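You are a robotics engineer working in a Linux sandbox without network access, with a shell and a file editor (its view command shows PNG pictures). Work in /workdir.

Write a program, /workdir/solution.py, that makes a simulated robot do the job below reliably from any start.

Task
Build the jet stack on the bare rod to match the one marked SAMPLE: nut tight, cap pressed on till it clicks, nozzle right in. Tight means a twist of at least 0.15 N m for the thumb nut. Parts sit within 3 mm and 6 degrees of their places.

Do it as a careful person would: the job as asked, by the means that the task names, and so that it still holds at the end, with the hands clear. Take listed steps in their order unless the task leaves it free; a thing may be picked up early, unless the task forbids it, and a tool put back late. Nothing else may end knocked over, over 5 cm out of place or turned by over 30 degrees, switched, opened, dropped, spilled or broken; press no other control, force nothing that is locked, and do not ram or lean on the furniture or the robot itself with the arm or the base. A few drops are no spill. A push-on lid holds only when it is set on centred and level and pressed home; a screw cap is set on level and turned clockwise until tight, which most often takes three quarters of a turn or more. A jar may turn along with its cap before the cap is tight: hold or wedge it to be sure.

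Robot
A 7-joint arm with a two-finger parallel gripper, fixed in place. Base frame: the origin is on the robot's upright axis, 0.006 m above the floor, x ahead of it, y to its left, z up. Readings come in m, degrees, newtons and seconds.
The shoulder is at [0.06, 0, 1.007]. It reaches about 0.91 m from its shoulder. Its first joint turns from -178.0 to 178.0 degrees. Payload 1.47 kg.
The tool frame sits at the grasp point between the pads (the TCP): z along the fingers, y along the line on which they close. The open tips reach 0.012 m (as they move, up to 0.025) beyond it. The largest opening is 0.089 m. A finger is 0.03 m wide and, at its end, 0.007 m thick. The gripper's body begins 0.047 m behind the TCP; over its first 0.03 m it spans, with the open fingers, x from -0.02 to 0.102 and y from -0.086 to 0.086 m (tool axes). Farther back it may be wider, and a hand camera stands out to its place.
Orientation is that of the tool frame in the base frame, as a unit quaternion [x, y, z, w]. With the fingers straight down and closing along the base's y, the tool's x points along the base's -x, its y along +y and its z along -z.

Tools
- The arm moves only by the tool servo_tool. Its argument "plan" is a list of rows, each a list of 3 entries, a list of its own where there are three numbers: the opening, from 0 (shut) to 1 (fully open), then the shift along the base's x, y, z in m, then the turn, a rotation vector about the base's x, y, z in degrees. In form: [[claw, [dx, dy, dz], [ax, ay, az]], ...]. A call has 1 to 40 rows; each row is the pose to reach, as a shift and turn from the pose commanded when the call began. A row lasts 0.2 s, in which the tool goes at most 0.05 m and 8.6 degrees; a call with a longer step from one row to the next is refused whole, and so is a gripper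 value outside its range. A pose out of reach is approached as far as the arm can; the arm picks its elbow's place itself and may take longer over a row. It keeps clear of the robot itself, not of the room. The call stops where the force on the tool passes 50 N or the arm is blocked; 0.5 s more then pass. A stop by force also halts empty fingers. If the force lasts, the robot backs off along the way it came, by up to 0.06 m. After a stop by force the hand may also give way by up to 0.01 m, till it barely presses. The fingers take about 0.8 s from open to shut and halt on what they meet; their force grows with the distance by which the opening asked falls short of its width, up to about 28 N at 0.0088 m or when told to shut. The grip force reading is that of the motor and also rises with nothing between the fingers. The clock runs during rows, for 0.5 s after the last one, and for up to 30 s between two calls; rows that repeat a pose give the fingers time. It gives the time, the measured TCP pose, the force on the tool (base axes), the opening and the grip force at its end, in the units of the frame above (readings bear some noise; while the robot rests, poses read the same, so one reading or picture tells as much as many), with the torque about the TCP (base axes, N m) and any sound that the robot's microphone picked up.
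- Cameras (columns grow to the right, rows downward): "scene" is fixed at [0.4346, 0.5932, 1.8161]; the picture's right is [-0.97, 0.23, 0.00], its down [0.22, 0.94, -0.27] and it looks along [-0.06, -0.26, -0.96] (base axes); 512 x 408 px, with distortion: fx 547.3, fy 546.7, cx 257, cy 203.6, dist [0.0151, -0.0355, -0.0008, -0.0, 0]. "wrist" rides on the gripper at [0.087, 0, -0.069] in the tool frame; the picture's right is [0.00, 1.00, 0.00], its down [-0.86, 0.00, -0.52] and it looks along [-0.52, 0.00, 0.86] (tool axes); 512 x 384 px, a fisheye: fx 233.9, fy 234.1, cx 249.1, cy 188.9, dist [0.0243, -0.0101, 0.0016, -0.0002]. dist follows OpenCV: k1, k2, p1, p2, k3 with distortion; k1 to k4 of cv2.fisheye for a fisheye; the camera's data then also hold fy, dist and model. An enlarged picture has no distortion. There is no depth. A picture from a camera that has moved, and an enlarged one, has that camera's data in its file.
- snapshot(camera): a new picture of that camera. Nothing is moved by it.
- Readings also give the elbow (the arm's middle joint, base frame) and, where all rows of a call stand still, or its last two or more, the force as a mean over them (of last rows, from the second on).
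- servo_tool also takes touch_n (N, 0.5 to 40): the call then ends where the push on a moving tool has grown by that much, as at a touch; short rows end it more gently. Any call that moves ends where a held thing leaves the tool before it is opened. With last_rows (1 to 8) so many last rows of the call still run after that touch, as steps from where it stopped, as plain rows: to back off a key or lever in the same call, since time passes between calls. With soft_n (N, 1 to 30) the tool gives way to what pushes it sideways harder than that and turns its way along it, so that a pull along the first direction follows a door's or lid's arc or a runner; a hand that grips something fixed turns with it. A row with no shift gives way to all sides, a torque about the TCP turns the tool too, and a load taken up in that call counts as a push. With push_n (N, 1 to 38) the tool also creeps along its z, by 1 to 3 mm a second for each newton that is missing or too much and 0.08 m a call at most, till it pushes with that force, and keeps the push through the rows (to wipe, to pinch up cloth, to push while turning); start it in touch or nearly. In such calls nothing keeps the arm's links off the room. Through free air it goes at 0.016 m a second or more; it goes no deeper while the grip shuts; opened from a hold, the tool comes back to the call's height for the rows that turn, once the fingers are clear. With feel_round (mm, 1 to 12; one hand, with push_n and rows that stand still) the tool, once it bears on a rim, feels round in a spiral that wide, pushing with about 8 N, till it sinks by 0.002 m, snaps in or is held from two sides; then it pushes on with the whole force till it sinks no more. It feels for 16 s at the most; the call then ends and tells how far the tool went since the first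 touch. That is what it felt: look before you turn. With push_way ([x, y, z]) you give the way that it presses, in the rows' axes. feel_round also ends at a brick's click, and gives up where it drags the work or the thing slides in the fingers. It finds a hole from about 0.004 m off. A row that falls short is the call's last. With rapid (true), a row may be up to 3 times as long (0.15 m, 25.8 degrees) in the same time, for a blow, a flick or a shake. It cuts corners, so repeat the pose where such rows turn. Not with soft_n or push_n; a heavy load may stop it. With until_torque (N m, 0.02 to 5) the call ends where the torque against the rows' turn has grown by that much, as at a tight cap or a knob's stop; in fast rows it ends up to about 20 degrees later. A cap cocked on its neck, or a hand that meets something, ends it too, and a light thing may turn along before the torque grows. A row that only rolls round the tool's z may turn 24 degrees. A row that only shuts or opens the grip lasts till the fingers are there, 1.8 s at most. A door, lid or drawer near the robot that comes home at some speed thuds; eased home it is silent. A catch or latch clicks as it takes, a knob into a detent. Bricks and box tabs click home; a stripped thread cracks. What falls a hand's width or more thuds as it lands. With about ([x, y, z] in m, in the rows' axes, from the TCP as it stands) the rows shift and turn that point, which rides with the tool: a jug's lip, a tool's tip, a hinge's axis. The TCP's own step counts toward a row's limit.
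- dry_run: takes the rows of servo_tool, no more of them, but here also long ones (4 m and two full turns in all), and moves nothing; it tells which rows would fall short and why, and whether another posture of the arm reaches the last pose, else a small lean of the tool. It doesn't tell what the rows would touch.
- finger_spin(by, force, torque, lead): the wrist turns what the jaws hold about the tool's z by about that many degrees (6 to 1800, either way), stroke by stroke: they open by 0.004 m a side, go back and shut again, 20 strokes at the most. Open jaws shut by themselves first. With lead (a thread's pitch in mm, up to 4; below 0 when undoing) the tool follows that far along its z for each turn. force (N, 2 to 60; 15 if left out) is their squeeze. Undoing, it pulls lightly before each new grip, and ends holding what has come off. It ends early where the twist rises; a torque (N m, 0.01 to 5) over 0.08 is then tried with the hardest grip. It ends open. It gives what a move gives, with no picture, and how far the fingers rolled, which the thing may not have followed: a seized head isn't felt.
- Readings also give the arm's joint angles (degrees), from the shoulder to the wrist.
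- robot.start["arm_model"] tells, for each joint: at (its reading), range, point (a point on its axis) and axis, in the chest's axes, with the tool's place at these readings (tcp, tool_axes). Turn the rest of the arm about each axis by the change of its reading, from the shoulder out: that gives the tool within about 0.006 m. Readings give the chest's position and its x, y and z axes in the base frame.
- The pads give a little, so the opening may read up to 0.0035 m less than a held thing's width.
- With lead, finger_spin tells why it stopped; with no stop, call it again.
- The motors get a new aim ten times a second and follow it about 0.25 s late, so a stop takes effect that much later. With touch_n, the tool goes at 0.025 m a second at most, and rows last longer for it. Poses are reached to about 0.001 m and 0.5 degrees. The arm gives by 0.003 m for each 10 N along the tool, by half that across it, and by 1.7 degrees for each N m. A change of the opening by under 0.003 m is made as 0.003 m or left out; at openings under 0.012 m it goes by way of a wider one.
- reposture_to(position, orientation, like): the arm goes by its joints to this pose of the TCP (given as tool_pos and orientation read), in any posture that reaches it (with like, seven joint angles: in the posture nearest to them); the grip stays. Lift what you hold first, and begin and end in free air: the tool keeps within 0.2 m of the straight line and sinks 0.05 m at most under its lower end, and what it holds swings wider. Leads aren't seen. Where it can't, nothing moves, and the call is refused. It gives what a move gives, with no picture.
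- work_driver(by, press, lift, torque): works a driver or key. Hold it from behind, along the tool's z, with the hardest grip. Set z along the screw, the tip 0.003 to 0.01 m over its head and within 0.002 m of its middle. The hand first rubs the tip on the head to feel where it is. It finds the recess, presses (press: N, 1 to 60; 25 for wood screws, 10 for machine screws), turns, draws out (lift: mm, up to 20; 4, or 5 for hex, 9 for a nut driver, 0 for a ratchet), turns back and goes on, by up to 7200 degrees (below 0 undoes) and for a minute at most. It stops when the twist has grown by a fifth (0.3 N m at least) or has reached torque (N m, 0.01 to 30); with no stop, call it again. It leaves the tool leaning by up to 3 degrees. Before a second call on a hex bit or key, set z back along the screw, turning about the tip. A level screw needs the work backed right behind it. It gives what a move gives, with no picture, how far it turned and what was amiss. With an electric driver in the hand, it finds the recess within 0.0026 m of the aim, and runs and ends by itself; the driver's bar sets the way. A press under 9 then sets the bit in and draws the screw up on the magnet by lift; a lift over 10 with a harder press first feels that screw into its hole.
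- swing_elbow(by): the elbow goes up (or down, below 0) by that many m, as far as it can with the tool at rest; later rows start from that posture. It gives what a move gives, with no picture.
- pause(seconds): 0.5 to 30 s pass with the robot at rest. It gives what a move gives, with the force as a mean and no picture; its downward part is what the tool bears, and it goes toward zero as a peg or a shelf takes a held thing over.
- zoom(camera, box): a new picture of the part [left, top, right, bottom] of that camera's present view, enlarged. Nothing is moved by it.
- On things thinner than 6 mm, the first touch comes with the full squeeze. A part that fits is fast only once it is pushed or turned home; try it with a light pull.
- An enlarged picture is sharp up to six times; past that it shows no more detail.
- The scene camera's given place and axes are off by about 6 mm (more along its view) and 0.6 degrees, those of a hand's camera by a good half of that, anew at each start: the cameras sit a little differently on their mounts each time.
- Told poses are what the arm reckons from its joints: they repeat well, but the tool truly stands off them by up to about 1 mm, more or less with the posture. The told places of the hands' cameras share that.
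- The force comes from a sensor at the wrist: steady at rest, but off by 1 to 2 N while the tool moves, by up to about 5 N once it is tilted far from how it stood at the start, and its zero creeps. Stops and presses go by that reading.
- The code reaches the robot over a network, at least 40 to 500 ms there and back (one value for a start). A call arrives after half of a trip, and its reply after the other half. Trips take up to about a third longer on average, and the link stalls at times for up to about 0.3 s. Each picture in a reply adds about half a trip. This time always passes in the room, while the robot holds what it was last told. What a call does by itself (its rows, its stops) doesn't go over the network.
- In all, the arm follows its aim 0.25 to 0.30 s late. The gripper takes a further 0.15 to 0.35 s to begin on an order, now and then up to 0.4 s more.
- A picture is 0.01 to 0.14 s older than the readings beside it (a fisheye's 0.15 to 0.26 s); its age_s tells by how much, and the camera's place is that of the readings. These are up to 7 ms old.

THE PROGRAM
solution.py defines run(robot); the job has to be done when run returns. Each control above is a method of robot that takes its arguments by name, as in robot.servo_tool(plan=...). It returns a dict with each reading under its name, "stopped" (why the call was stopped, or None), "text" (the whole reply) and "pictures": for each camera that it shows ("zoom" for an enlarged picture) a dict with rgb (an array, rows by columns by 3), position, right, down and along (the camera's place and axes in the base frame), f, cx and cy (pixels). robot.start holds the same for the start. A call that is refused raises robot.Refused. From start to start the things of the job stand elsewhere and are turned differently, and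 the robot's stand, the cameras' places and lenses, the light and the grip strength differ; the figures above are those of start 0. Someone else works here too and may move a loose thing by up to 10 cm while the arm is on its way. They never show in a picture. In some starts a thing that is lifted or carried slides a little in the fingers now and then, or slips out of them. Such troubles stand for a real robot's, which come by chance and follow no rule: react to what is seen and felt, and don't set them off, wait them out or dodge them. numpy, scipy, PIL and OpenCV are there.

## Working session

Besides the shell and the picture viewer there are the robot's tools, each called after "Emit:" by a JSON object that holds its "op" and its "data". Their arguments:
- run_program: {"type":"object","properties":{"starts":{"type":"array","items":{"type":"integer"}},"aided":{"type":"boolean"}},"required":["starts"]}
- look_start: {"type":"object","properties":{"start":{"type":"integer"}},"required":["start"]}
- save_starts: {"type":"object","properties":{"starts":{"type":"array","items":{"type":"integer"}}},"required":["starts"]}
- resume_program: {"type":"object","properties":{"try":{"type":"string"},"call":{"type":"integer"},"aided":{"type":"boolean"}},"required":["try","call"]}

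Start 0 reads:
t: 0.0
tool_pos: [0.3938, 0.2436, 1.1759]
orientation: [0.0, 1.0, 0.0, 0.0]
wrist_force: [0.0, 0.0, 0.0]
moment: [0.0, 0.0, 0.0]
width: 0.0888
finger_force: 0.0
joint angles: [38.3, -8.9, -1.9, 92.0, -0.3, 96.9, -143.6]
elbow: [0.0659, 0.0031, 1.305]
chest position: [0.0001, 0.0, 1.0068]
chest axes: [[1.0, 0.0, 0.0], [0.0, 1.0, 0.0], [0.0, 0.0, 1.0]]
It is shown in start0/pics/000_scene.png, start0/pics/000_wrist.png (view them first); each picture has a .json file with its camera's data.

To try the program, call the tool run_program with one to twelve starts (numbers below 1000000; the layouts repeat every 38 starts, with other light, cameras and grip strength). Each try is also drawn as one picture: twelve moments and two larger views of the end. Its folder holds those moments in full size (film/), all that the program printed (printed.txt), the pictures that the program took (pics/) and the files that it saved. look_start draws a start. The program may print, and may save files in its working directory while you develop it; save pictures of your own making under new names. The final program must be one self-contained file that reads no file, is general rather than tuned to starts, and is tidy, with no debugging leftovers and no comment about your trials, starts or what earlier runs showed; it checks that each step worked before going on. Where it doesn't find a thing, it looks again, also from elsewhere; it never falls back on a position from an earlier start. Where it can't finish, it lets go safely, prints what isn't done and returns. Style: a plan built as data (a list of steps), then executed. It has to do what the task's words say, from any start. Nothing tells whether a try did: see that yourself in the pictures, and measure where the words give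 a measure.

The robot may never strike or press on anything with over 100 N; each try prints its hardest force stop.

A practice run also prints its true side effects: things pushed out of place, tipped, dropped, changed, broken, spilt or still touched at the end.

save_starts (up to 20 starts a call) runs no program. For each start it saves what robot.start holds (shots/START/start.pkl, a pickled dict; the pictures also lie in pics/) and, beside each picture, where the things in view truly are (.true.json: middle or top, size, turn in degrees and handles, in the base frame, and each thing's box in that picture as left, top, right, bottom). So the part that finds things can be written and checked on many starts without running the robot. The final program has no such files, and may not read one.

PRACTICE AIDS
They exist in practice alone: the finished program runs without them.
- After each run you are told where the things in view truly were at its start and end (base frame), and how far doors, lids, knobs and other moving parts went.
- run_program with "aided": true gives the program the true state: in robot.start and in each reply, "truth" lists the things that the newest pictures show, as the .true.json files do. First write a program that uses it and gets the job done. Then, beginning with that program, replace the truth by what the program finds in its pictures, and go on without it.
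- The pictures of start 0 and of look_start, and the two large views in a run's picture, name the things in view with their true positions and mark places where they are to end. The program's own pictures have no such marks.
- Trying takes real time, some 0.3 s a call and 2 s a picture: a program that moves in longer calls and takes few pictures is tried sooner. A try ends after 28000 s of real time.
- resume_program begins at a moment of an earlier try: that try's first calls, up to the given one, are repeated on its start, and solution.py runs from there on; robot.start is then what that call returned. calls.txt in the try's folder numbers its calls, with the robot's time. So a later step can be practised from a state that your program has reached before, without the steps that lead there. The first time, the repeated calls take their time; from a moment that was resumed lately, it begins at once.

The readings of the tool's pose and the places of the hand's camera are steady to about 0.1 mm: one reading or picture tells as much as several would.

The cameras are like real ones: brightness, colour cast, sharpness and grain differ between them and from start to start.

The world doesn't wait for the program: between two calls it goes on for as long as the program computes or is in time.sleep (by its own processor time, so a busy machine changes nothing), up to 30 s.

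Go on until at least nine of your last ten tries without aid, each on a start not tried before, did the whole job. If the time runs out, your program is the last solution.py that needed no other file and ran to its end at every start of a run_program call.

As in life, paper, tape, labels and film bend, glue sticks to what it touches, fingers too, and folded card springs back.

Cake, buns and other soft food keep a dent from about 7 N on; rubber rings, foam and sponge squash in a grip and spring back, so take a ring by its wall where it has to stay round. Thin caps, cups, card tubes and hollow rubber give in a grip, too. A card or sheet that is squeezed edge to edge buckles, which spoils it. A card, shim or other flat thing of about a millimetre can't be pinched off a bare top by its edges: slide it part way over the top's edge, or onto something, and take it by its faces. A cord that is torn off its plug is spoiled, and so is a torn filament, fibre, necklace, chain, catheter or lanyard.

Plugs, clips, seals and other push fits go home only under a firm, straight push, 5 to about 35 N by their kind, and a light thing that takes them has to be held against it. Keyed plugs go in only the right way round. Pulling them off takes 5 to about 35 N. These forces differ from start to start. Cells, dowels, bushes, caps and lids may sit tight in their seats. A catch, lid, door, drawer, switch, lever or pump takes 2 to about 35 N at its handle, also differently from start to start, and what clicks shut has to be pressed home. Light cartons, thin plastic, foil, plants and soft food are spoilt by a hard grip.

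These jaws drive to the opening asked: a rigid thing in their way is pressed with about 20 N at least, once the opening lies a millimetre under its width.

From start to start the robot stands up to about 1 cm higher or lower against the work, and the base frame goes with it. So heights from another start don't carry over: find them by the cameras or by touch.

```bash
cd /workdir; ls -laR . | head -50; cat start0/pics/*.json; nproc; free -g
```

```text
.:
total 16
drwxr-xr-x  4 agent agent 4096 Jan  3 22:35 .
drwxr-xr-x 22 root  root  4096 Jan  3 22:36 ..
drwxr-xr-x  2 agent agent 4096 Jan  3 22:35 pics
drwxr-xr-x  3 agent agent 4096 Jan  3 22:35 start0

./pics:
total 8
drwxr-xr-x 2 agent agent 4096 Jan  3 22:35 .
drwxr-xr-x 4 agent agent 4096 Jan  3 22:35 ..

./start0:
total 12
drwxr-xr-x 3 agent agent 4096 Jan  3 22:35 .
drwxr-xr-x 4 agent agent 4096 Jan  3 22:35 ..
drwxr-xr-x 2 agent agent 4096 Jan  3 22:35 pics

./start0/pics:
total 680
drwxr-xr-x 2 agent agent   4096 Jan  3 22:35 .
drwxr-xr-x 3 agent agent   4096 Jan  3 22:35 ..
-rw-r--r-- 1 agent agent    275 Jan  1  1970 000_scene.json
-rw-r--r-- 1 agent agent 360758 Jan  1  1970 000_scene.png
-rw-r--r-- 1 agent agent    274 Jan  1  1970 000_wrist.json
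-rw-r--r-- 1 agent agent 313878 Jan  1  1970 000_wrist.png
{"position": [0.4346, 0.5932, 1.8161], "right": [-0.9727, 0.2321, 0.0], "down": [0.2236, 0.9371, -0.2682], "along": [-0.0622, -0.2608, -0.9634], "f": 547.3, "cx": 257.0, "cy": 203.6, "fy": 546.7, "dist": [0.0151, -0.0355, -0.0008, -0.0, 0], "model": "radial", "age_s": 0.095}{"position": [0.3069, 0.2435, 1.2454], "right": [-0.0007, 1.0, -0.0005], "down": [0.8553, 0.0009, 0.5182], "along": [0.5182, -0.0001, -0.8553], "f": 233.9, "cx": 249.1, "cy": 188.9, "fy": 234.1, "dist": [0.0243, -0.0101, 0.0016, -0.0002], "model": "fisheye", "age_s": 0.233}2
               total        used        free      shared  buff/cache   available
Mem:               3           0           3           0           0           3
Swap:              0           0           0
```

View /workdir/start0/pics/000_scene.png

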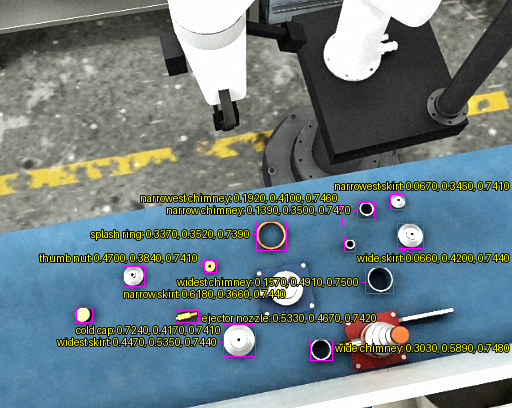

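View /workdir/start0/pics/000_wrist.png

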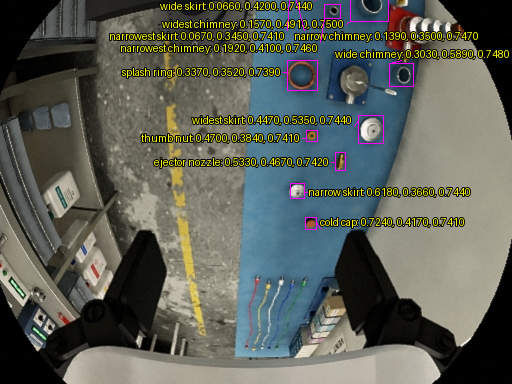

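Emit:
{"op": "save_starts", "data": {"starts": [0,1,2,3,4,5,6,7,8,9,10,11,12,13,14,15,16,17,18,19]}}

```text
shots/0: start.pkl, pics/000_scene.true.json, pics/000_wrist.true.json
shots/1: start.pkl, pics/000_scene.true.json, pics/000_wrist.true.json
shots/2: start.pkl, pics/000_scene.true.json, pics/000_wrist.true.json
shots/3: start.pkl, pics/000_scene.true.json, pics/000_wrist.true.json
shots/4: start.pkl, pics/000_scene.true.json, pics/000_wrist.true.json
shots/5: start.pkl, pics/000_scene.true.json, pics/000_wrist.true.json
shots/6: start.pkl, pics/000_scene.true.json, pics/000_wrist.true.json
shots/7: start.pkl, pics/000_scene.true.json, pics/000_wrist.true.json
shots/8: start.pkl, pics/000_scene.true.json, pics/000_wrist.true.json
shots/9: start.pkl, pics/000_scene.true.json, pics/000_wrist.true.json
shots/10: start.pkl, pics/000_scene.true.json, pics/000_wrist.true.json
shots/11: start.pkl, pics/000_scene.true.json, pics/000_wrist.true.json
shots/12: start.pkl, pics/000_scene.true.json, pics/000_wrist.true.json
shots/13: start.pkl, pics/000_scene.true.json, pics/000_wrist.true.json
shots/14: start.pkl, pics/000_scene.true.json, pics/000_wrist.true.json
shots/15: start.pkl, pics/000_scene.true.json, pics/000_wrist.true.json
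shots/16: start.pkl, pics/000_scene.true.json, pics/000_wrist.true.json
shots/17: start.pkl, pics/000_scene.true.json, pics/000_wrist.true.json
shots/18: start.pkl, pics/000_scene.true.json, pics/000_wrist.true.json
shots/19: start.pkl, pics/000_scene.true.json, pics/000_wrist.true.json
```

Emit:
{"op": "look_start", "data": {"start": 1}}

```text
t: 0.0
tool_pos: [0.2297, -0.4164, 1.1606]
orientation: [0.0, 1.0, 0.0, 0.0]
wrist_force: [0.0, 0.0, 0.0]
moment: [0.0, 0.0, 0.0]
width: 0.0888
finger_force: 0.2
joint angles: [-68.2, -2.7, 0.3, 88.0, 0.0, 94.7, 112.2]
elbow: [0.075, -0.0361, 1.302]
chest position: [-0.0, 0.0001, 1.0071]
chest axes: [[1.0, 0.0, 0.0], [0.0, 1.0, 0.0], [0.0, 0.0, 1.0]]
pictures: runs/002_start1/pics/000_scene.png, runs/002_start1/pics/000_wrist.png
```

```bash
cd /workdir; ls -R shots/0; cat shots/0/pics/000_scene.true.json; echo; python3 -c "
import pickle
d=pickle.load(open('shots/0/start.pkl','rb'))
for k,v in d.items():
    if k=='pictures':
        for c,p in v.items(): print(c,{a:(b if a!='rgb' else b.shape) for a,b in p.items()})
    else: print(k,v)
"; python3 -V; pip list 2>/dev/null
```

```text
shots/0:
pics
start.pkl

shots/0/pics:
000_scene.json
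000_scene.png
000_scene.true.json
000_wrist.json
000_wrist.png
000_wrist.true.json
{"time_s": 0.0, "things": [{"name": "splash ring", "centre": [0.337, 0.352, 0.739], "size": [0.059, 0.059, 0.01], "yaw": 84.0, "tilt": 0, "foot_top_z": [0.734, 0.744], "box": [256, 221, 286, 250]}, {"name": "widest chimney", "centre": [0.157, 0.491, 0.75], "size": [0.048, 0.048, 0.032], "yaw": -150.0, "tilt": 0, "foot_top_z": [0.734, 0.766], "box": [365, 267, 393, 293]}, {"name": "widest skirt", "centre": [0.447, 0.535, 0.744], "size": [0.059, 0.059, 0.02], "yaw": -155.0, "tilt": 0, "foot_top_z": [0.734, 0.754], "box": [223, 324, 255, 356]}, {"name": "wide chimney", "centre": [0.303, 0.589, 0.748], "size": [0.038, 0.038, 0.028], "yaw": -175.0, "tilt": 0, "foot_top_z": [0.734, 0.762], "box": [310, 339, 332, 360]}, {"name": "wide skirt", "centre": [0.066, 0.42, 0.744], "size": [0.049, 0.049, 0.02], "yaw": -11.0, "tilt": 0, "foot_top_z": [0.734, 0.754], "box": [397, 223, 423, 248]}, {"name": "narrow chimney", "centre": [0.139, 0.35, 0.747], "size": [0.028, 0.028, 0.026], "yaw": -159.0, "tilt": 0, "foot_top_z": [0.734, 0.76], "box": [357, 202, 374, 219]}, {"name": "narrow skirt", "centre": [0.618, 0.366, 0.744], "size": [0.039, 0.039, 0.02], "yaw": -126.0, "tilt": 0, "foot_top_z": [0.734, 0.754], "box": [123, 266, 144, 286]}, {"name": "narrowest chimney", "centre": [0.192, 0.41, 0.746], "size": [0.019, 0.019, 0.024], "yaw": 67.0, "tilt": 0, "foot_top_z": [0.734, 0.758], "box": [344, 239, 355, 251]}, {"name": "narrowest skirt", "centre": [0.067, 0.345, 0.741], "size": [0.03, 0.03, 0.014], "yaw": 87.0, "tilt": 0, "foot_top_z": [0.734, 0.748], "box": [390, 194, 405, 209]}, {"name": "ejector nozzle", "centre": [0.533, 0.467, 0.742], "size": [0.016, 0.018, 0.042], "yaw": 0.0, "tilt": 90, "foot_top_z":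 [0.734, 0.75], "box": [175, 310, 198, 322]}, {"name": "thumb nut", "centre": [0.47, 0.384, 0.741], "size": [0.022, 0.022, 0.013], "yaw": 54.0, "tilt": 0, "foot_top_z": [0.734, 0.747], "box": [204, 260, 216, 272]}, {"name": "cold cap", "centre": [0.724, 0.417, 0.741], "size": [0.028, 0.028, 0.014], "yaw": -17.0, "tilt": 0, "foot_top_z": [0.734, 0.748], "box": [76, 307, 92, 322]}]}
stopped None
text t: 0.0
tool_pos: [0.3938, 0.2436, 1.1759]
orientation: [0.0, 1.0, 0.0, 0.0]
wrist_force: [0.0, 0.0, 0.0]
moment: [0.0, 0.0, 0.0]
width: 0.0888
finger_force: 0.0
joint angles: [38.3, -8.9, -1.9, 92.0, -0.3, 96.9, -143.6]
elbow: [0.0659, 0.0031, 1.305]
chest position: [0.0001, 0.0, 1.0068]
chest axes: [[1.0, 0.0, 0.0], [0.0, 1.0, 0.0], [0.0, 0.0, 1.0]]
t 0.0
tool_pos [0.3938, 0.2436, 1.1759]
orientation [0.0, 1.0, 0.0, 0.0]
wrist_force [0.0, 0.0, 0.0]
moment [0.0, 0.0, 0.0]
width 0.0888
finger_force 0.0
joint angles [38.3, -8.9, -1.9, 92.0, -0.3, 96.9, -143.6]
elbow [0.0659, 0.0031, 1.305]
chest position [0.0001, 0.0, 1.0068]
chest axes [[1.0, 0.0, 0.0], [0.0, 1.0, 0.0], [0.0, 0.0, 1.0]]
scene {'position': array([0.4346, 0.5932, 1.8161]), 'right': array([-0.9727,  0.2321,  0.    ]), 'down': array([ 0.2236,  0.9371, -0.2682]), 'along': array([-0.0622, -0.2608, -0.9634]), 'f': 547.3, 'cx': 257.0, 'cy': 203.6, 'fy': 546.7, 'dist': array([ 0.0151, -0.0355, -0.0008, -0.    ,  0.    ]), 'model': 'radial', 'age_s': 0.095, 'rgb': (408, 512, 3)}
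wrist {'position': array([0.3069, 0.2435, 1.2454]), 'right': array([-7.e-04,  1.e+00, -5.e-04]), 'down': array([0.8553, 0.0009, 0.5182]), 'along': array([ 5.182e-01, -1.000e-04, -8.553e-01]), 'f': 233.9, 'cx': 249.1, 'cy': 188.9, 'fy': 234.1, 'dist': array([ 0.0243, -0.0101,  0.0016, -0.0002]), 'model': 'fisheye', 'age_s': 0.233, 'rgb': (384, 512, 3)}
arm_model {'at': [38.31, -8.93, -1.92, 92.04, -0.3, 96.9, -143.64], 'range': [[-175.0, 175.0], [-116.0, 118.0], [-175.0, 175.0], [-3.0, 181.0], [-175.0, 175.0], [-95.0, 178.0], [-175.0, 175.0]], 'point': [[0.06, 0.0, 0.0], [0.06, 0.0, 0.0], [0.0243, -0.0282, 0.2894], [0.0661, 0.0025, 0.2976], [0.3326, 0.1984, 0.4156], [0.3326, 0.1984, 0.4156], [0.3937, 0.2435, 0.3186]], 'axis': [[0.0, 0.0, 1.0], [-0.62, 0.7846, 0.0], [-0.1219, -0.0963, 0.9879], [-0.5936, 0.8047, 0.0052], [0.7993, 0.5889, 0.12], [-0.5931, 0.8051, 0.0001], [-0.0001, 0.0, -1.0]], 'slides': [False, False, False, False, False, False, False], 'tcp': [0.3937, 0.2435, 0.1688], 'tool_axes': [[-1.0, -0.0003, 0.0001], [-0.0003, 1.0, 0.0], [-0.0001, 0.0, -1.0]]}
Python 3.13.15
```

View /workdir/runs/002_start1/pics/000_scene.png

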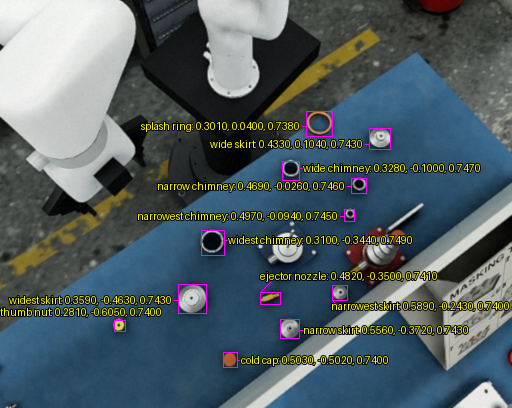

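Emit:
{"op": "save_starts", "data": {"starts": [20,21,22,23,24,25,26,27,28,29,30,31,32,33,34,35,36,37]}}

```text
shots/20: start.pkl, pics/000_scene.true.json, pics/000_wrist.true.json
shots/21: start.pkl, pics/000_scene.true.json, pics/000_wrist.true.json
shots/22: start.pkl, pics/000_scene.true.json, pics/000_wrist.true.json
shots/23: start.pkl, pics/000_scene.true.json, pics/000_wrist.true.json
shots/24: start.pkl, pics/000_scene.true.json, pics/000_wrist.true.json
shots/25: start.pkl, pics/000_scene.true.json, pics/000_wrist.true.json
shots/26: start.pkl, pics/000_scene.true.json, pics/000_wrist.true.json
shots/27: start.pkl, pics/000_scene.true.json, pics/000_wrist.true.json
shots/28: start.pkl, pics/000_scene.true.json, pics/000_wrist.true.json
shots/29: start.pkl, pics/000_scene.true.json, pics/000_wrist.true.json
shots/30: start.pkl, pics/000_scene.true.json, pics/000_wrist.true.json
shots/31: start.pkl, pics/000_scene.true.json, pics/000_wrist.true.json
shots/32: start.pkl, pics/000_scene.true.json, pics/000_wrist.true.json
shots/33: start.pkl, pics/000_scene.true.json, pics/000_wrist.true.json
shots/34: start.pkl, pics/000_scene.true.json, pics/000_wrist.true.json
shots/35: start.pkl, pics/000_scene.true.json, pics/000_wrist.true.json
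shots/36: start.pkl, pics/000_scene.true.json, pics/000_wrist.true.json
shots/37: start.pkl, pics/000_scene.true.json, pics/000_wrist.true.json
```

```bash
cd /workdir; mkdir -p dev view; cat > dev/sheet.py <<'E'
import pickle,numpy as np,cv2,json
for g in range(0,38,12):
    ims=[]
    for s in range(g,g+12):
        try: d=pickle.load(open(f'shots/{s}/start.pkl','rb'))
        except: ims.append(np.zeros((408,512,3),np.uint8)); continue
        im=d['pictures']['scene']['rgb'][:,:,::-1].copy()
        im=cv2.resize(im,(512,408))
        cv2.putText(im,str(s),(5,25),0,0.9,(0,255,255),2); ims.append(im)
        t=json.load(open(f'shots/{s}/pics/000_scene.true.json'))['things']
        r=[np.hypot(x['centre'][0]-.06,x['centre'][1]) for x in t]
        print(s,len(t),d['tool_pos'],d['pictures']['scene']['position'],d['pictures']['scene']['rgb'].shape,d['pictures']['scene']['f'],t[0]['foot_top_z'][0],'r %.2f %.2f'%(min(r),max(r)),[ (x['name'],x['tilt']) for x in t if x['tilt']!=0])
    cv2.imwrite(f'view/sheet{g}.png',np.vstack([np.hstack(ims[i:i+4]) for i in range(0,12,4)]))
E
python3 dev/sheet.py
```

```text
0 12 [0.3938, 0.2436, 1.1759] [0.4346 0.5932 1.8161] (408, 512, 3) 547.3 0.734 r 0.35 0.78 [('ejector nozzle', 90)]
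1 12 [0.2297, -0.4164, 1.1606] [ 0.5322 -0.4589  1.8145] (408, 512, 3) 493.0 0.733 r 0.24 0.67 [('ejector nozzle', 90)]
2 12 [0.1364, 0.4394, 1.1971] [0.5912 0.3778 1.8225] (408, 512, 3) 445.1 0.743 r 0.40 0.68 [('ejector nozzle', 90)]
3 12 [0.1504, 0.3845, 1.1618] [0.4044 0.122  1.8238] (408, 512, 3) 500.2 0.738 r 0.27 0.61 [('ejector nozzle', 90)]
4 12 [0.3786, 0.1004, 1.1339] [0.6057 0.4515 1.8709] (408, 512, 3) 406.1 0.735 r 0.43 0.78 [('ejector nozzle', 90)]
5 12 [0.4676, 0.2451, 1.1621] [ 0.541  -0.301   2.1832] (408, 512, 3) 514.2 0.743 r 0.37 0.66 [('ejector nozzle', 90)]
6 12 [0.1157, 0.4149, 1.1213] [0.4015 0.5625 1.8808] (408, 512, 3) 487.7 0.747 r 0.49 0.79 [('ejector nozzle', 90)]
7 12 [0.3781, 0.103, 1.2017] [0.424  0.1698 1.8316] (408, 512, 3) 466.1 0.734 r 0.29 0.60 [('ejector nozzle', 90)]
8 12 [0.3547, -0.1464, 1.1911] [0.3643 0.241  1.9306] (408, 512, 3) 514.0 0.746 r 0.35 0.76 [('ejector nozzle', 90)]
9 12 [0.3514, -0.1186, 1.182] [0.5066 0.4839 1.8251] (408, 512, 3) 483.9 0.737 r 0.32 0.61 [('ejector nozzle', 90)]
10 12 [0.3869, -0.0587, 1.1426] [ 0.4134 -0.2433  1.9009] (408, 512, 3) 462.3 0.732 r 0.39 0.77 [('ejector nozzle', 90)]
11 12 [0.3748, -0.1406, 1.1355] [ 0.3792 -0.0984  1.869 ] (408, 512, 3) 547.3 0.735 r 0.49 0.73 [('ejector nozzle', 90)]
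12 12 [0.2359, 0.3178, 1.1673] [0.3223 0.6591 1.8368] (408, 512, 3) 471.2 0.738 r 0.45 0.73 [('ejector nozzle', 90)]
13 12 [0.3201, -0.0066, 1.2092] [0.6118 0.3194 1.8954] (408, 512, 3) 529.2 0.738 r 0.42 0.73 [('ejector nozzle', 90)]
14 12 [0.3353, 0.3789, 1.1404] [0.532  0.0914 1.7965] (408, 512, 3) 547.3 0.734 r 0.46 0.75 [('ejector nozzle', 90)]
15 12 [0.3983, 0.34, 1.1138] [0.3621 0.5048 1.8151] (408, 512, 3) 547.3 0.747 r 0.35 0.62 [('ejector nozzle', 90)]
16 12 [0.412, 0.1857, 1.1507] [0.731  0.1041 1.7705] (408, 512, 3) 476.2 0.735 r 0.40 0.74 [('ejector nozzle', 90)]
17 12 [0.3908, -0.023, 1.1357] [0.2295 0.4668 1.8036] (408, 512, 3) 466.6 0.744 r 0.45 0.71 [('ejector nozzle', 90)]
18 12 [0.0856, 0.3952, 1.1917] [0.4743 0.6445 1.8733] (408, 512, 3) 518.3 0.748 r 0.42 0.68 [('ejector nozzle', 90)]
19 12 [0.4246, -0.0013, 1.1884] [0.2369 0.3774 1.8657] (408, 512, 3) 540.3 0.739 r 0.56 0.76 [('ejector nozzle', 90)]
20 12 [0.32, -0.0207, 1.1711] [0.3047 0.1647 1.9485] (408, 512, 3) 478.0 0.749 r 0.32 0.65 [('ejector nozzle', 90)]
21 12 [0.4211, 0.0366, 1.1343] [0.6228 0.064  1.9014] (408, 512, 3) 519.3 0.736 r 0.36 0.68 [('ejector nozzle', 90)]
22 12 [0.2792, 0.3158, 1.219] [0.5102 0.4143 1.9074] (408, 512, 3) 495.5 0.748 r 0.46 0.75 [('ejector nozzle', 90)]
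23 12 [0.476, 0.2418, 1.1443] [0.1588 0.4983 1.8325] (408, 512, 3) 484.8 0.73 r 0.34 0.61 [('ejector nozzle', 90)]
24 12 [0.3474, 0.2112, 1.1428] [0.4679 0.3027 1.8947] (408, 512, 3) 489.3 0.741 r 0.33 0.63 [('ejector nozzle', 90)]
25 12 [0.4246, -0.0128, 1.1562] [0.4011 0.3294 1.8787] (408, 512, 3) 547.3 0.748 r 0.35 0.74 [('ejector nozzle', 90)]
26 12 [0.212, 0.3883, 1.1099] [0.3616 0.7222 1.8312] (408, 512, 3) 476.2 0.731 r 0.41 0.77 [('ejector nozzle', 90)]
27 12 [-0.0905, 0.4541, 1.1496] [0.4678 0.6243 1.8205] (408, 512, 3) 432.5 0.739 r 0.40 0.73 [('ejector nozzle', 90)]
28 12 [0.3688, 0.3036, 1.108] [0.6413 0.4892 1.8594] (408, 512, 3) 547.3 0.733 r 0.41 0.76 [('ejector nozzle', 90)]
29 12 [0.2358, 0.4736, 1.1295] [ 0.3997 -0.0955  1.8663] (408, 512, 3) 526.1 0.747 r 0.37 0.77 [('ejector nozzle', 90)]
30 12 [0.2754, 0.3889, 1.1537] [0.6468 0.1634 2.1689] (408, 512, 3) 547.3 0.739 r 0.34 0.61 [('ejector nozzle', 90)]
31 12 [0.3914, -0.0198, 1.2159] [0.6333 0.2875 1.8802] (408, 512, 3) 490.5 0.748 r 0.37 0.75 [('ejector nozzle', 90)]
32 12 [0.3077, 0.0907, 1.1638] [0.4578 0.1212 1.8702] (408, 512, 3) 447.8 0.743 r 0.47 0.80 [('ejector nozzle', 90)]
33 12 [0.2119, 0.3741, 1.1223] [0.2264 0.5786 1.9316] (408, 512, 3) 399.4 0.747 r 0.38 0.77 [('ejector nozzle', 90)]
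34 12 [0.3725, 0.1212, 1.1306] [0.139  0.3716 1.8881] (408, 512, 3) 464.3 0.738 r 0.37 0.75 [('ejector nozzle', 90)]
35 12 [0.3157, -0.0565, 1.1827] [0.3788 0.383  1.8885] (408, 512, 3) 451.2 0.74 r 0.43 0.70 [('ejector nozzle', 90)]
36 12 [0.3917, 0.0001, 1.1237] [0.283  0.2428 1.9006] (408, 512, 3) 475.6 0.744 r 0.45 0.83 [('ejector nozzle', 90)]
37 12 [0.3884, 0.0471, 1.1568] [0.7881 0.3465 1.7713] (408, 512, 3) 434.3 0.736 r 0.46 0.75 [('ejector nozzle', 90)]
```

View /workdir/view/sheet0.png

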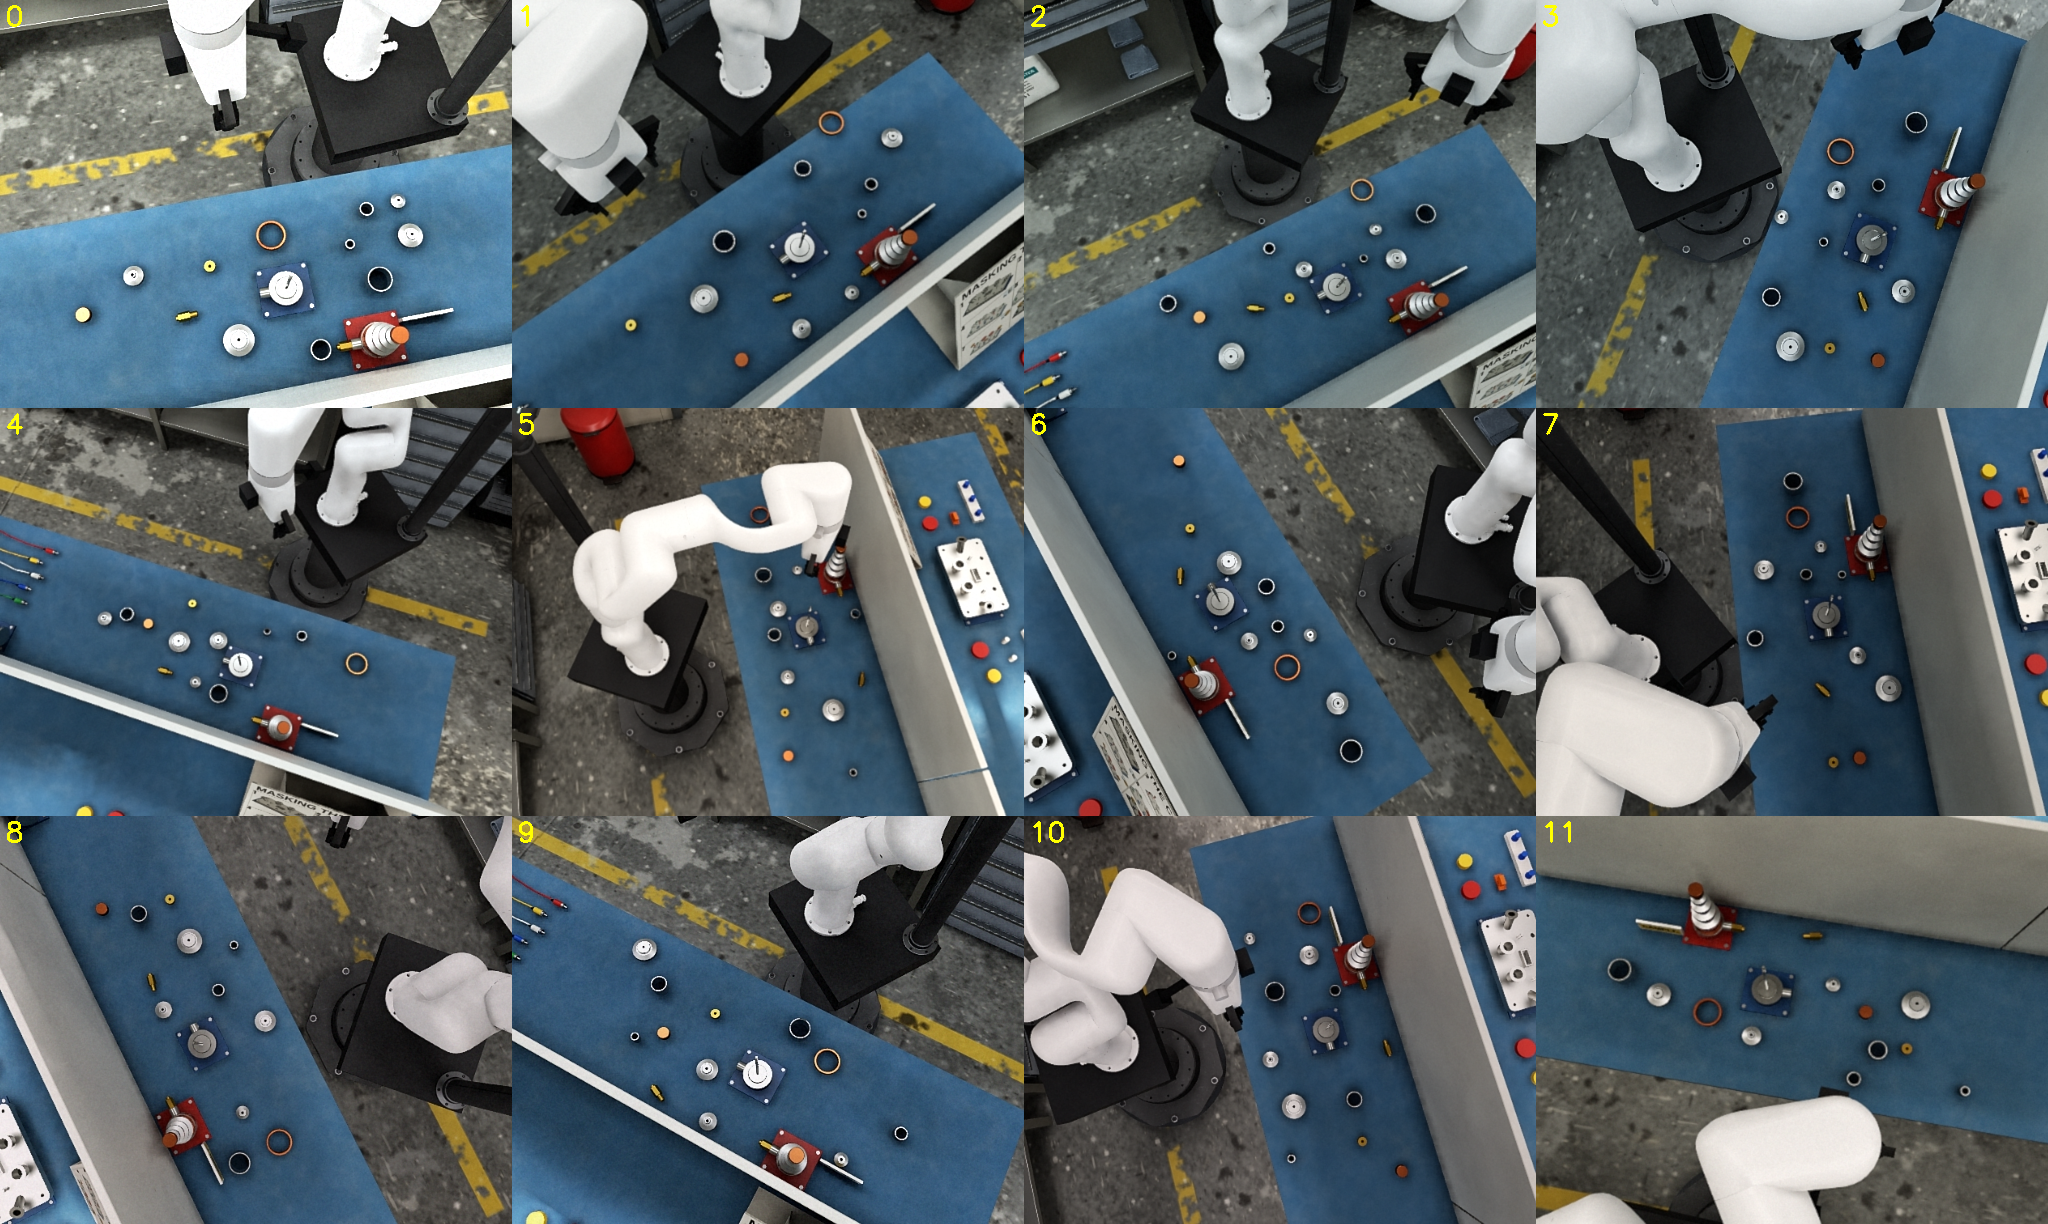

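View /workdir/view/sheet12.png

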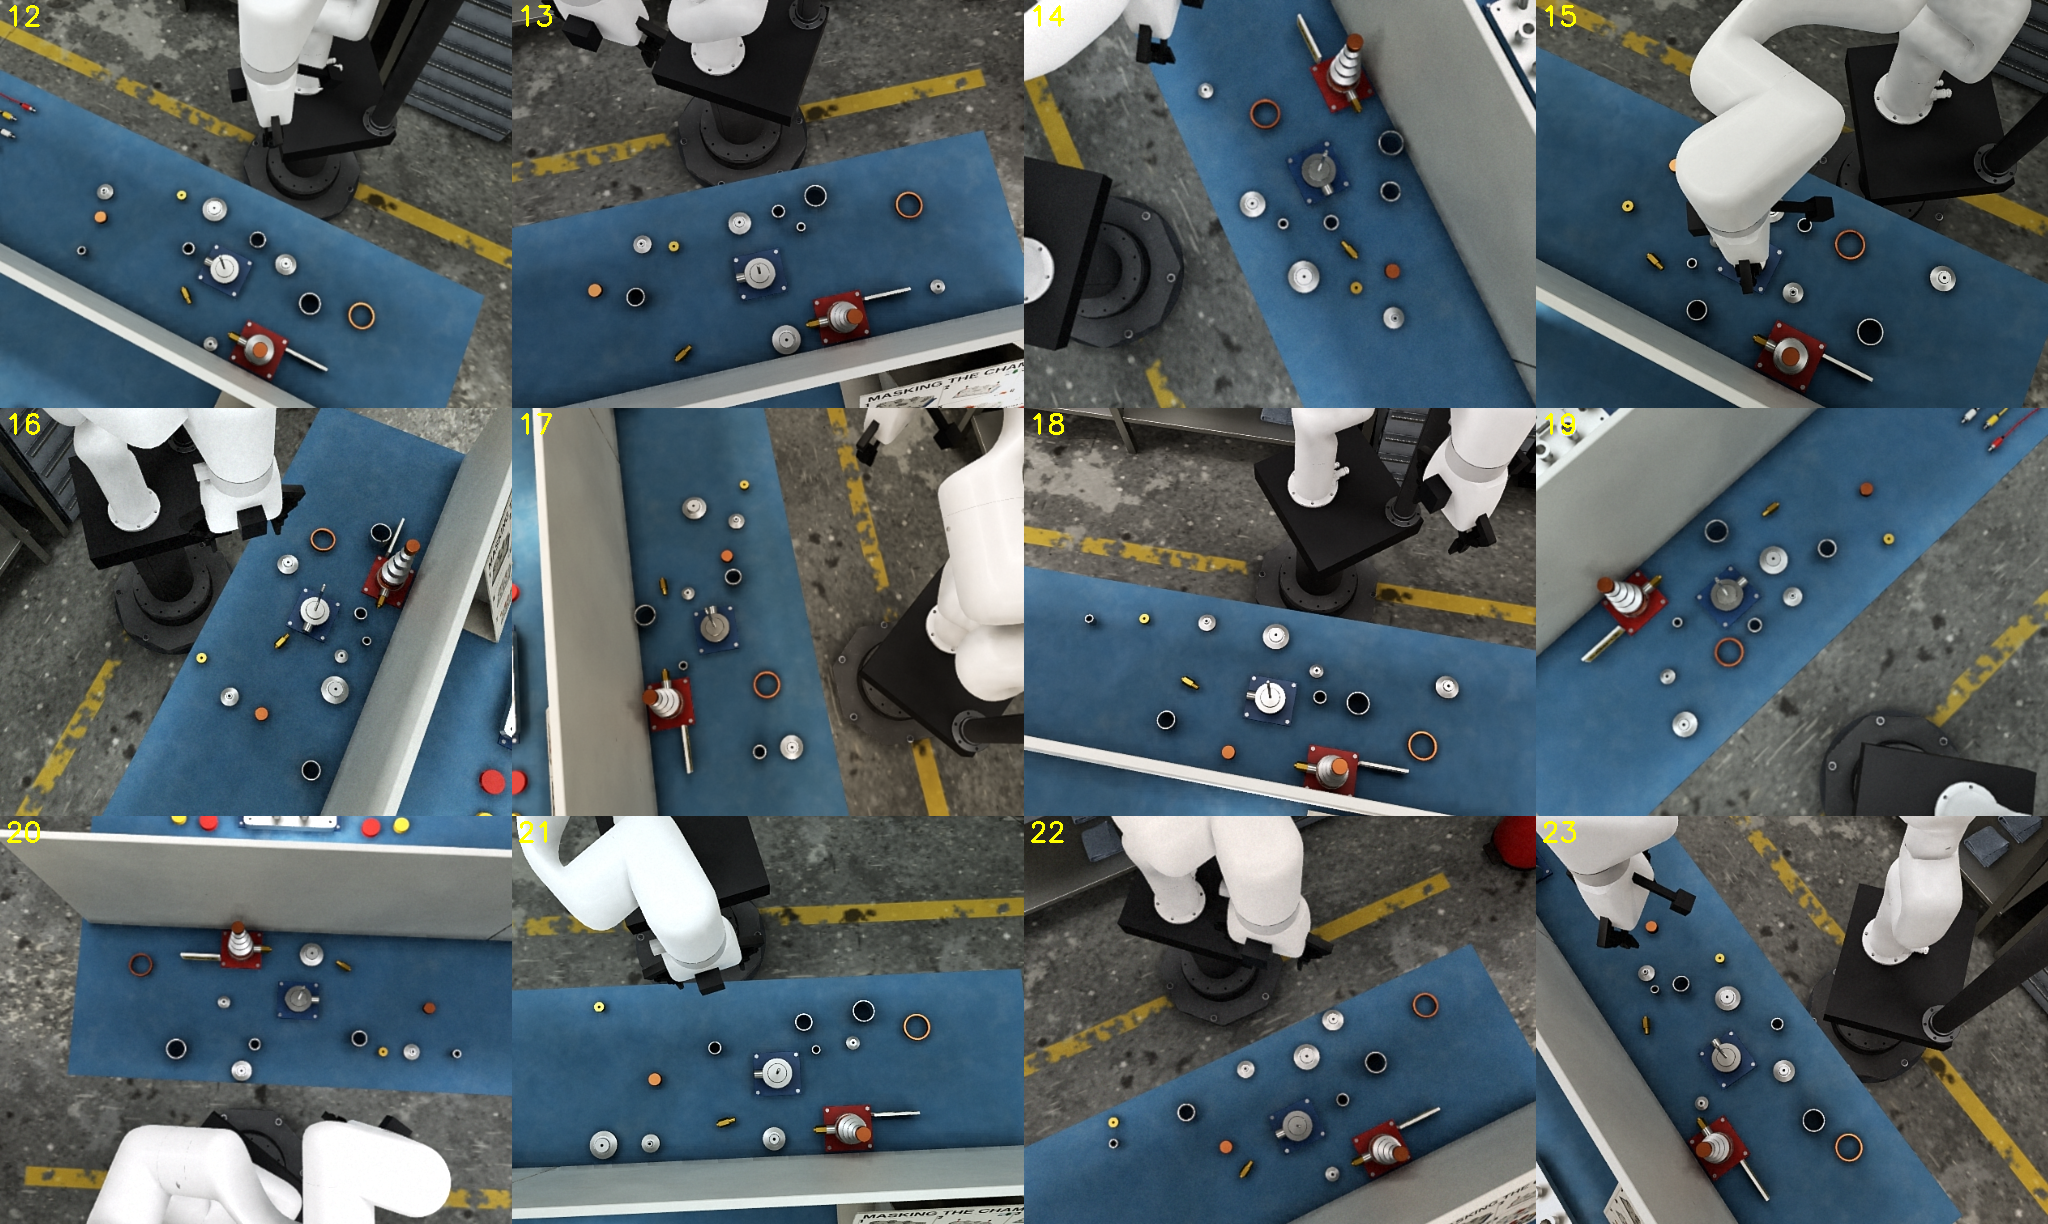

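View /workdir/view/sheet24.png

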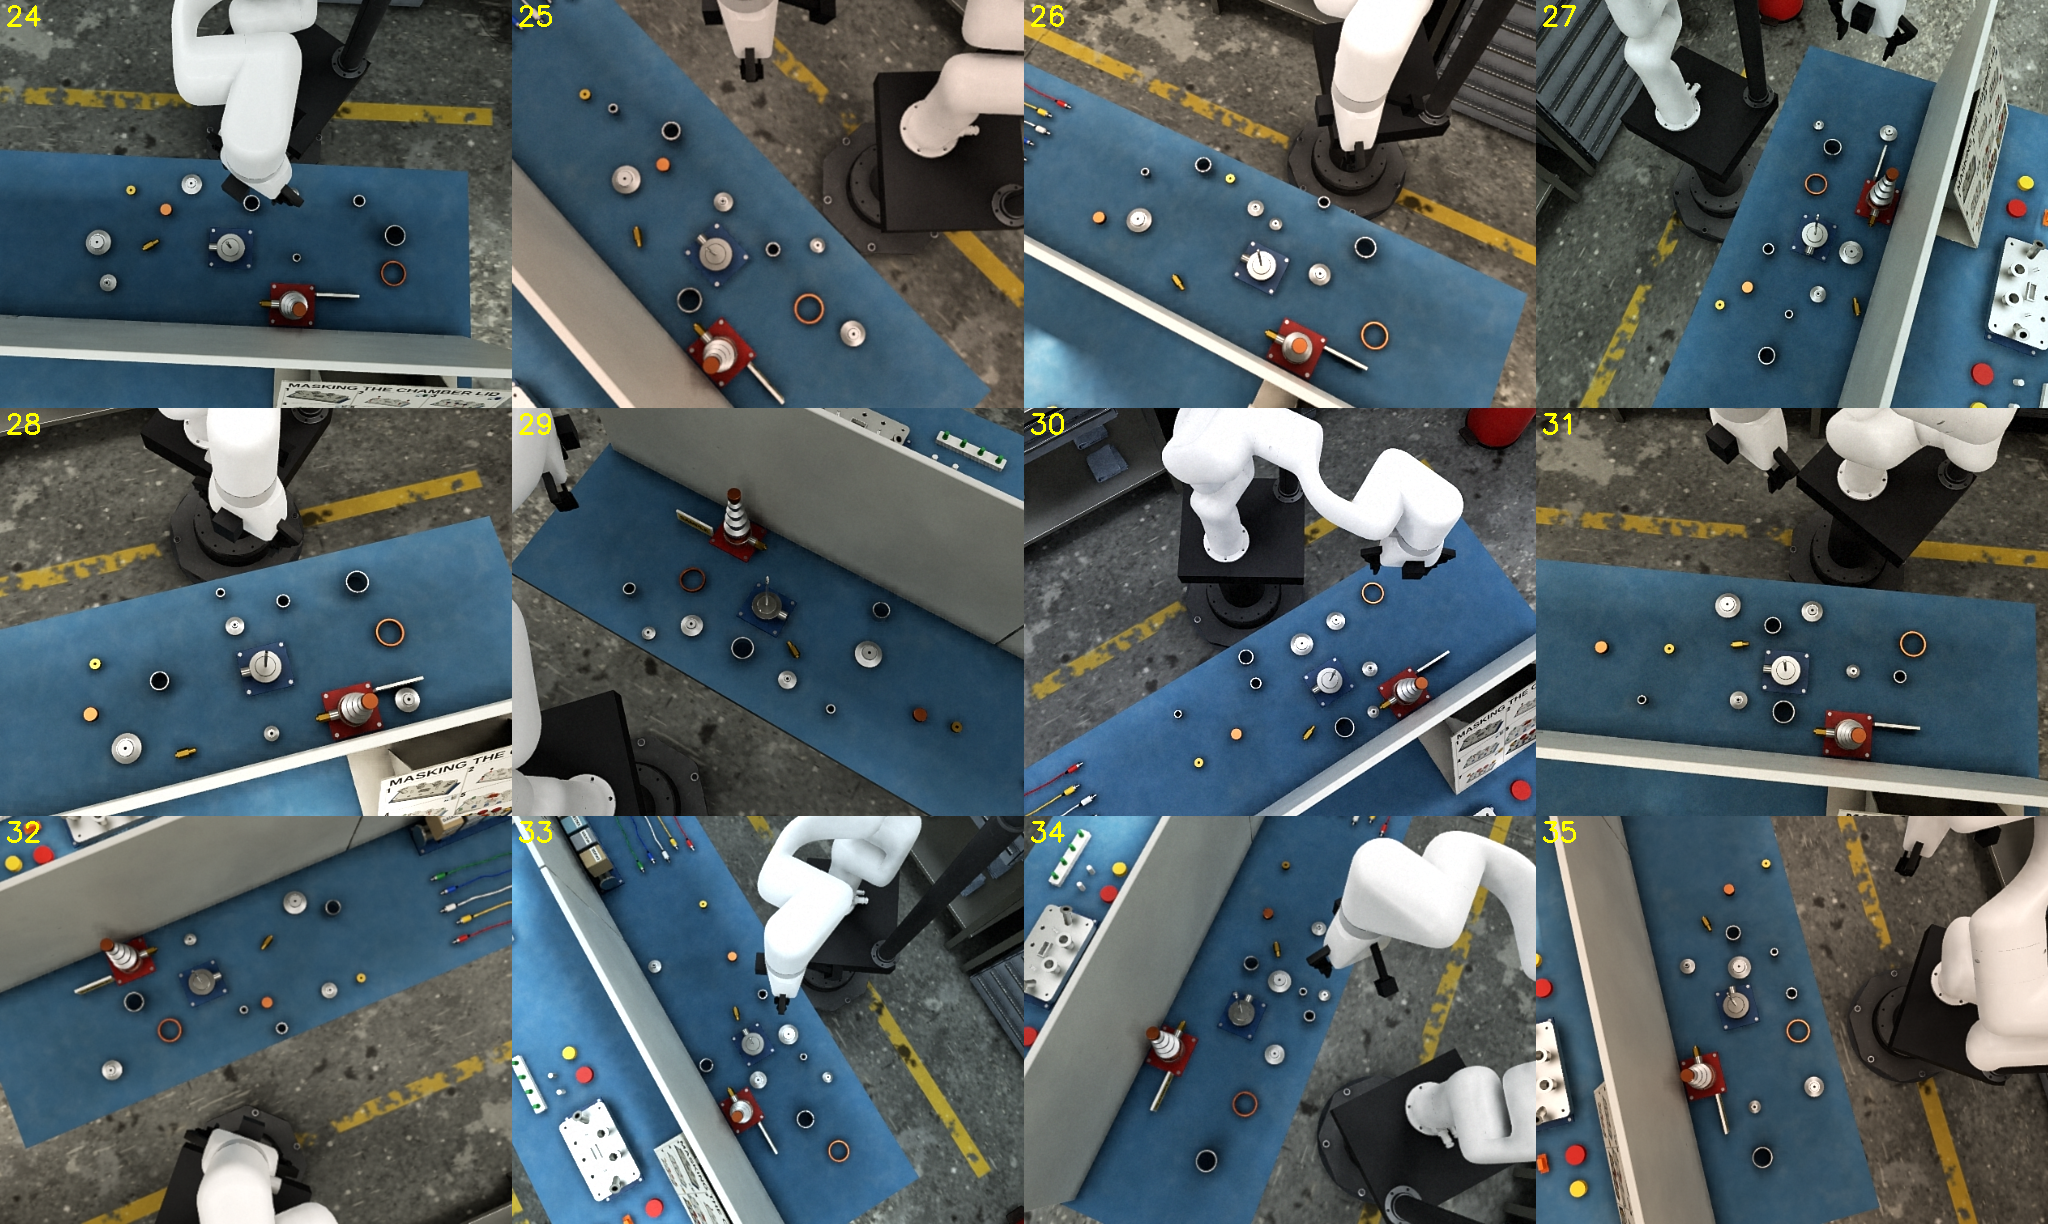

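```bash
cd /workdir; python3 -c "
import json,collections
S=collections.defaultdict(collections.Counter)
for s in range(38):
    for x in json.load(open(f'shots/{s}/pics/000_scene.true.json'))['things']:
        S[x['name']][tuple(x['size'])]+=1
        if x['name']=='ejector nozzle' and s<12: print(s,x)
for k,v in S.items(): print(k,dict(v))
"; python3 -c "import cv2,scipy,numpy;print(cv2.__version__,scipy.__version__,numpy.__version__)"; python3 -c "import torch" ; python3 -c "import sklearn"; python3 -c "import matplotlib"; which gcc g++
```

```text
0 {'name': 'ejector nozzle', 'centre': [0.533, 0.467, 0.742], 'size': [0.016, 0.018, 0.042], 'yaw': 0.0, 'tilt': 90, 'foot_top_z': [0.734, 0.75], 'box': [175, 310, 198, 322]}
1 {'name': 'ejector nozzle', 'centre': [0.482, -0.35, 0.741], 'size': [0.016, 0.018, 0.042], 'yaw': -120.0, 'tilt': 90, 'foot_top_z': [0.733, 0.749], 'box': [260, 292, 280, 304]}
2 {'name': 'ejector nozzle', 'centre': [0.55, 0.288, 0.751], 'size': [0.016, 0.018, 0.042], 'yaw': -68.0, 'tilt': 90, 'foot_top_z': [0.743, 0.759], 'box': [223, 304, 241, 313]}
3 {'name': 'ejector nozzle', 'centre': [0.5, 0.254, 0.746], 'size': [0.016, 0.018, 0.042], 'yaw': -6.0, 'tilt': 90, 'foot_top_z': [0.738, 0.754], 'box': [321, 291, 333, 311]}
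4 {'name': 'ejector nozzle', 'centre': [0.749, 0.202, 0.743], 'size': [0.016, 0.018, 0.042], 'yaw': -44.0, 'tilt': 90, 'foot_top_z': [0.735, 0.751], 'box': [157, 259, 174, 267]}
5 {'name': 'ejector nozzle', 'centre': [0.669, 0.115, 0.751], 'size': [0.016, 0.018, 0.042], 'yaw': -83.0, 'tilt': 90, 'foot_top_z': [0.743, 0.759], 'box': [346, 263, 353, 279]}
6 {'name': 'ejector nozzle', 'centre': [0.715, 0.306, 0.755], 'size': [0.016, 0.018, 0.042], 'yaw': -77.0, 'tilt': 90, 'foot_top_z': [0.747, 0.763], 'box': [153, 159, 161, 178]}
7 {'name': 'ejector nozzle', 'centre': [0.391, 0.298, 0.742], 'size': [0.016, 0.018, 0.042], 'yaw': 7.0, 'tilt': 90, 'foot_top_z': [0.734, 0.75], 'box': [279, 274, 295, 289]}
8 {'name': 'ejector nozzle', 'centre': [0.646, 0.173, 0.754], 'size': [0.016, 0.018, 0.042], 'yaw': -55.0, 'tilt': 90, 'foot_top_z': [0.746, 0.762], 'box': [147, 157, 157, 175]}
9 {'name': 'ejector nozzle', 'centre': [0.631, 0.207, 0.745], 'size': [0.016, 0.018, 0.042], 'yaw': -81.0, 'tilt': 90, 'foot_top_z': [0.737, 0.753], 'box': [138, 268, 153, 285]}
10 {'name': 'ejector nozzle', 'centre': [0.693, -0.26, 0.74], 'size': [0.016, 0.018, 0.042], 'yaw': -95.0, 'tilt': 90, 'foot_top_z': [0.732, 0.748], 'box': [358, 224, 368, 241]}
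11 {'name': 'ejector nozzle', 'centre': [0.788, -0.06, 0.743], 'size': [0.016, 0.018, 0.042], 'yaw': -78.0, 'tilt': 90, 'foot_top_z': [0.735, 0.751], 'box': [267, 116, 286, 124]}
splash ring {(0.059, 0.059, 0.01): 38}
widest chimney {(0.048, 0.048, 0.032): 38}
widest skirt {(0.059, 0.059, 0.02): 38}
wide chimney {(0.038, 0.038, 0.028): 38}
wide skirt {(0.049, 0.049, 0.02): 38}
narrow chimney {(0.028, 0.028, 0.026): 38}
narrow skirt {(0.039, 0.039, 0.02): 38}
narrowest chimney {(0.019, 0.019, 0.024): 38}
narrowest skirt {(0.03, 0.03, 0.014): 38}
ejector nozzle {(0.016, 0.018, 0.042): 38}
thumb nut {(0.022, 0.022, 0.013): 38}
cold cap {(0.028, 0.028, 0.014): 38}
4.12.0 1.16.1 2.3.5Traceback (most recent call last):
  File "<string>", line 1, in <module>
    import torch
ModuleNotFoundError: No module named 'torch'
Traceback (most recent call last):
  File "<string>", line 1, in <module>
    import sklearn
ModuleNotFoundError: No module named 'sklearn'
Traceback (most recent call last):
  File "<string>", line 1, in <module>
    import matplotlib
ModuleNotFoundError: No module named 'matplotlib'
which: no gcc in (/usr/local/sbin:/usr/local/bin:/usr/sbin:/usr/bin:/sbin:/bin)
which: no g++ in (/usr/local/sbin:/usr/local/bin:/usr/sbin:/usr/bin:/sbin:/bin)
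```

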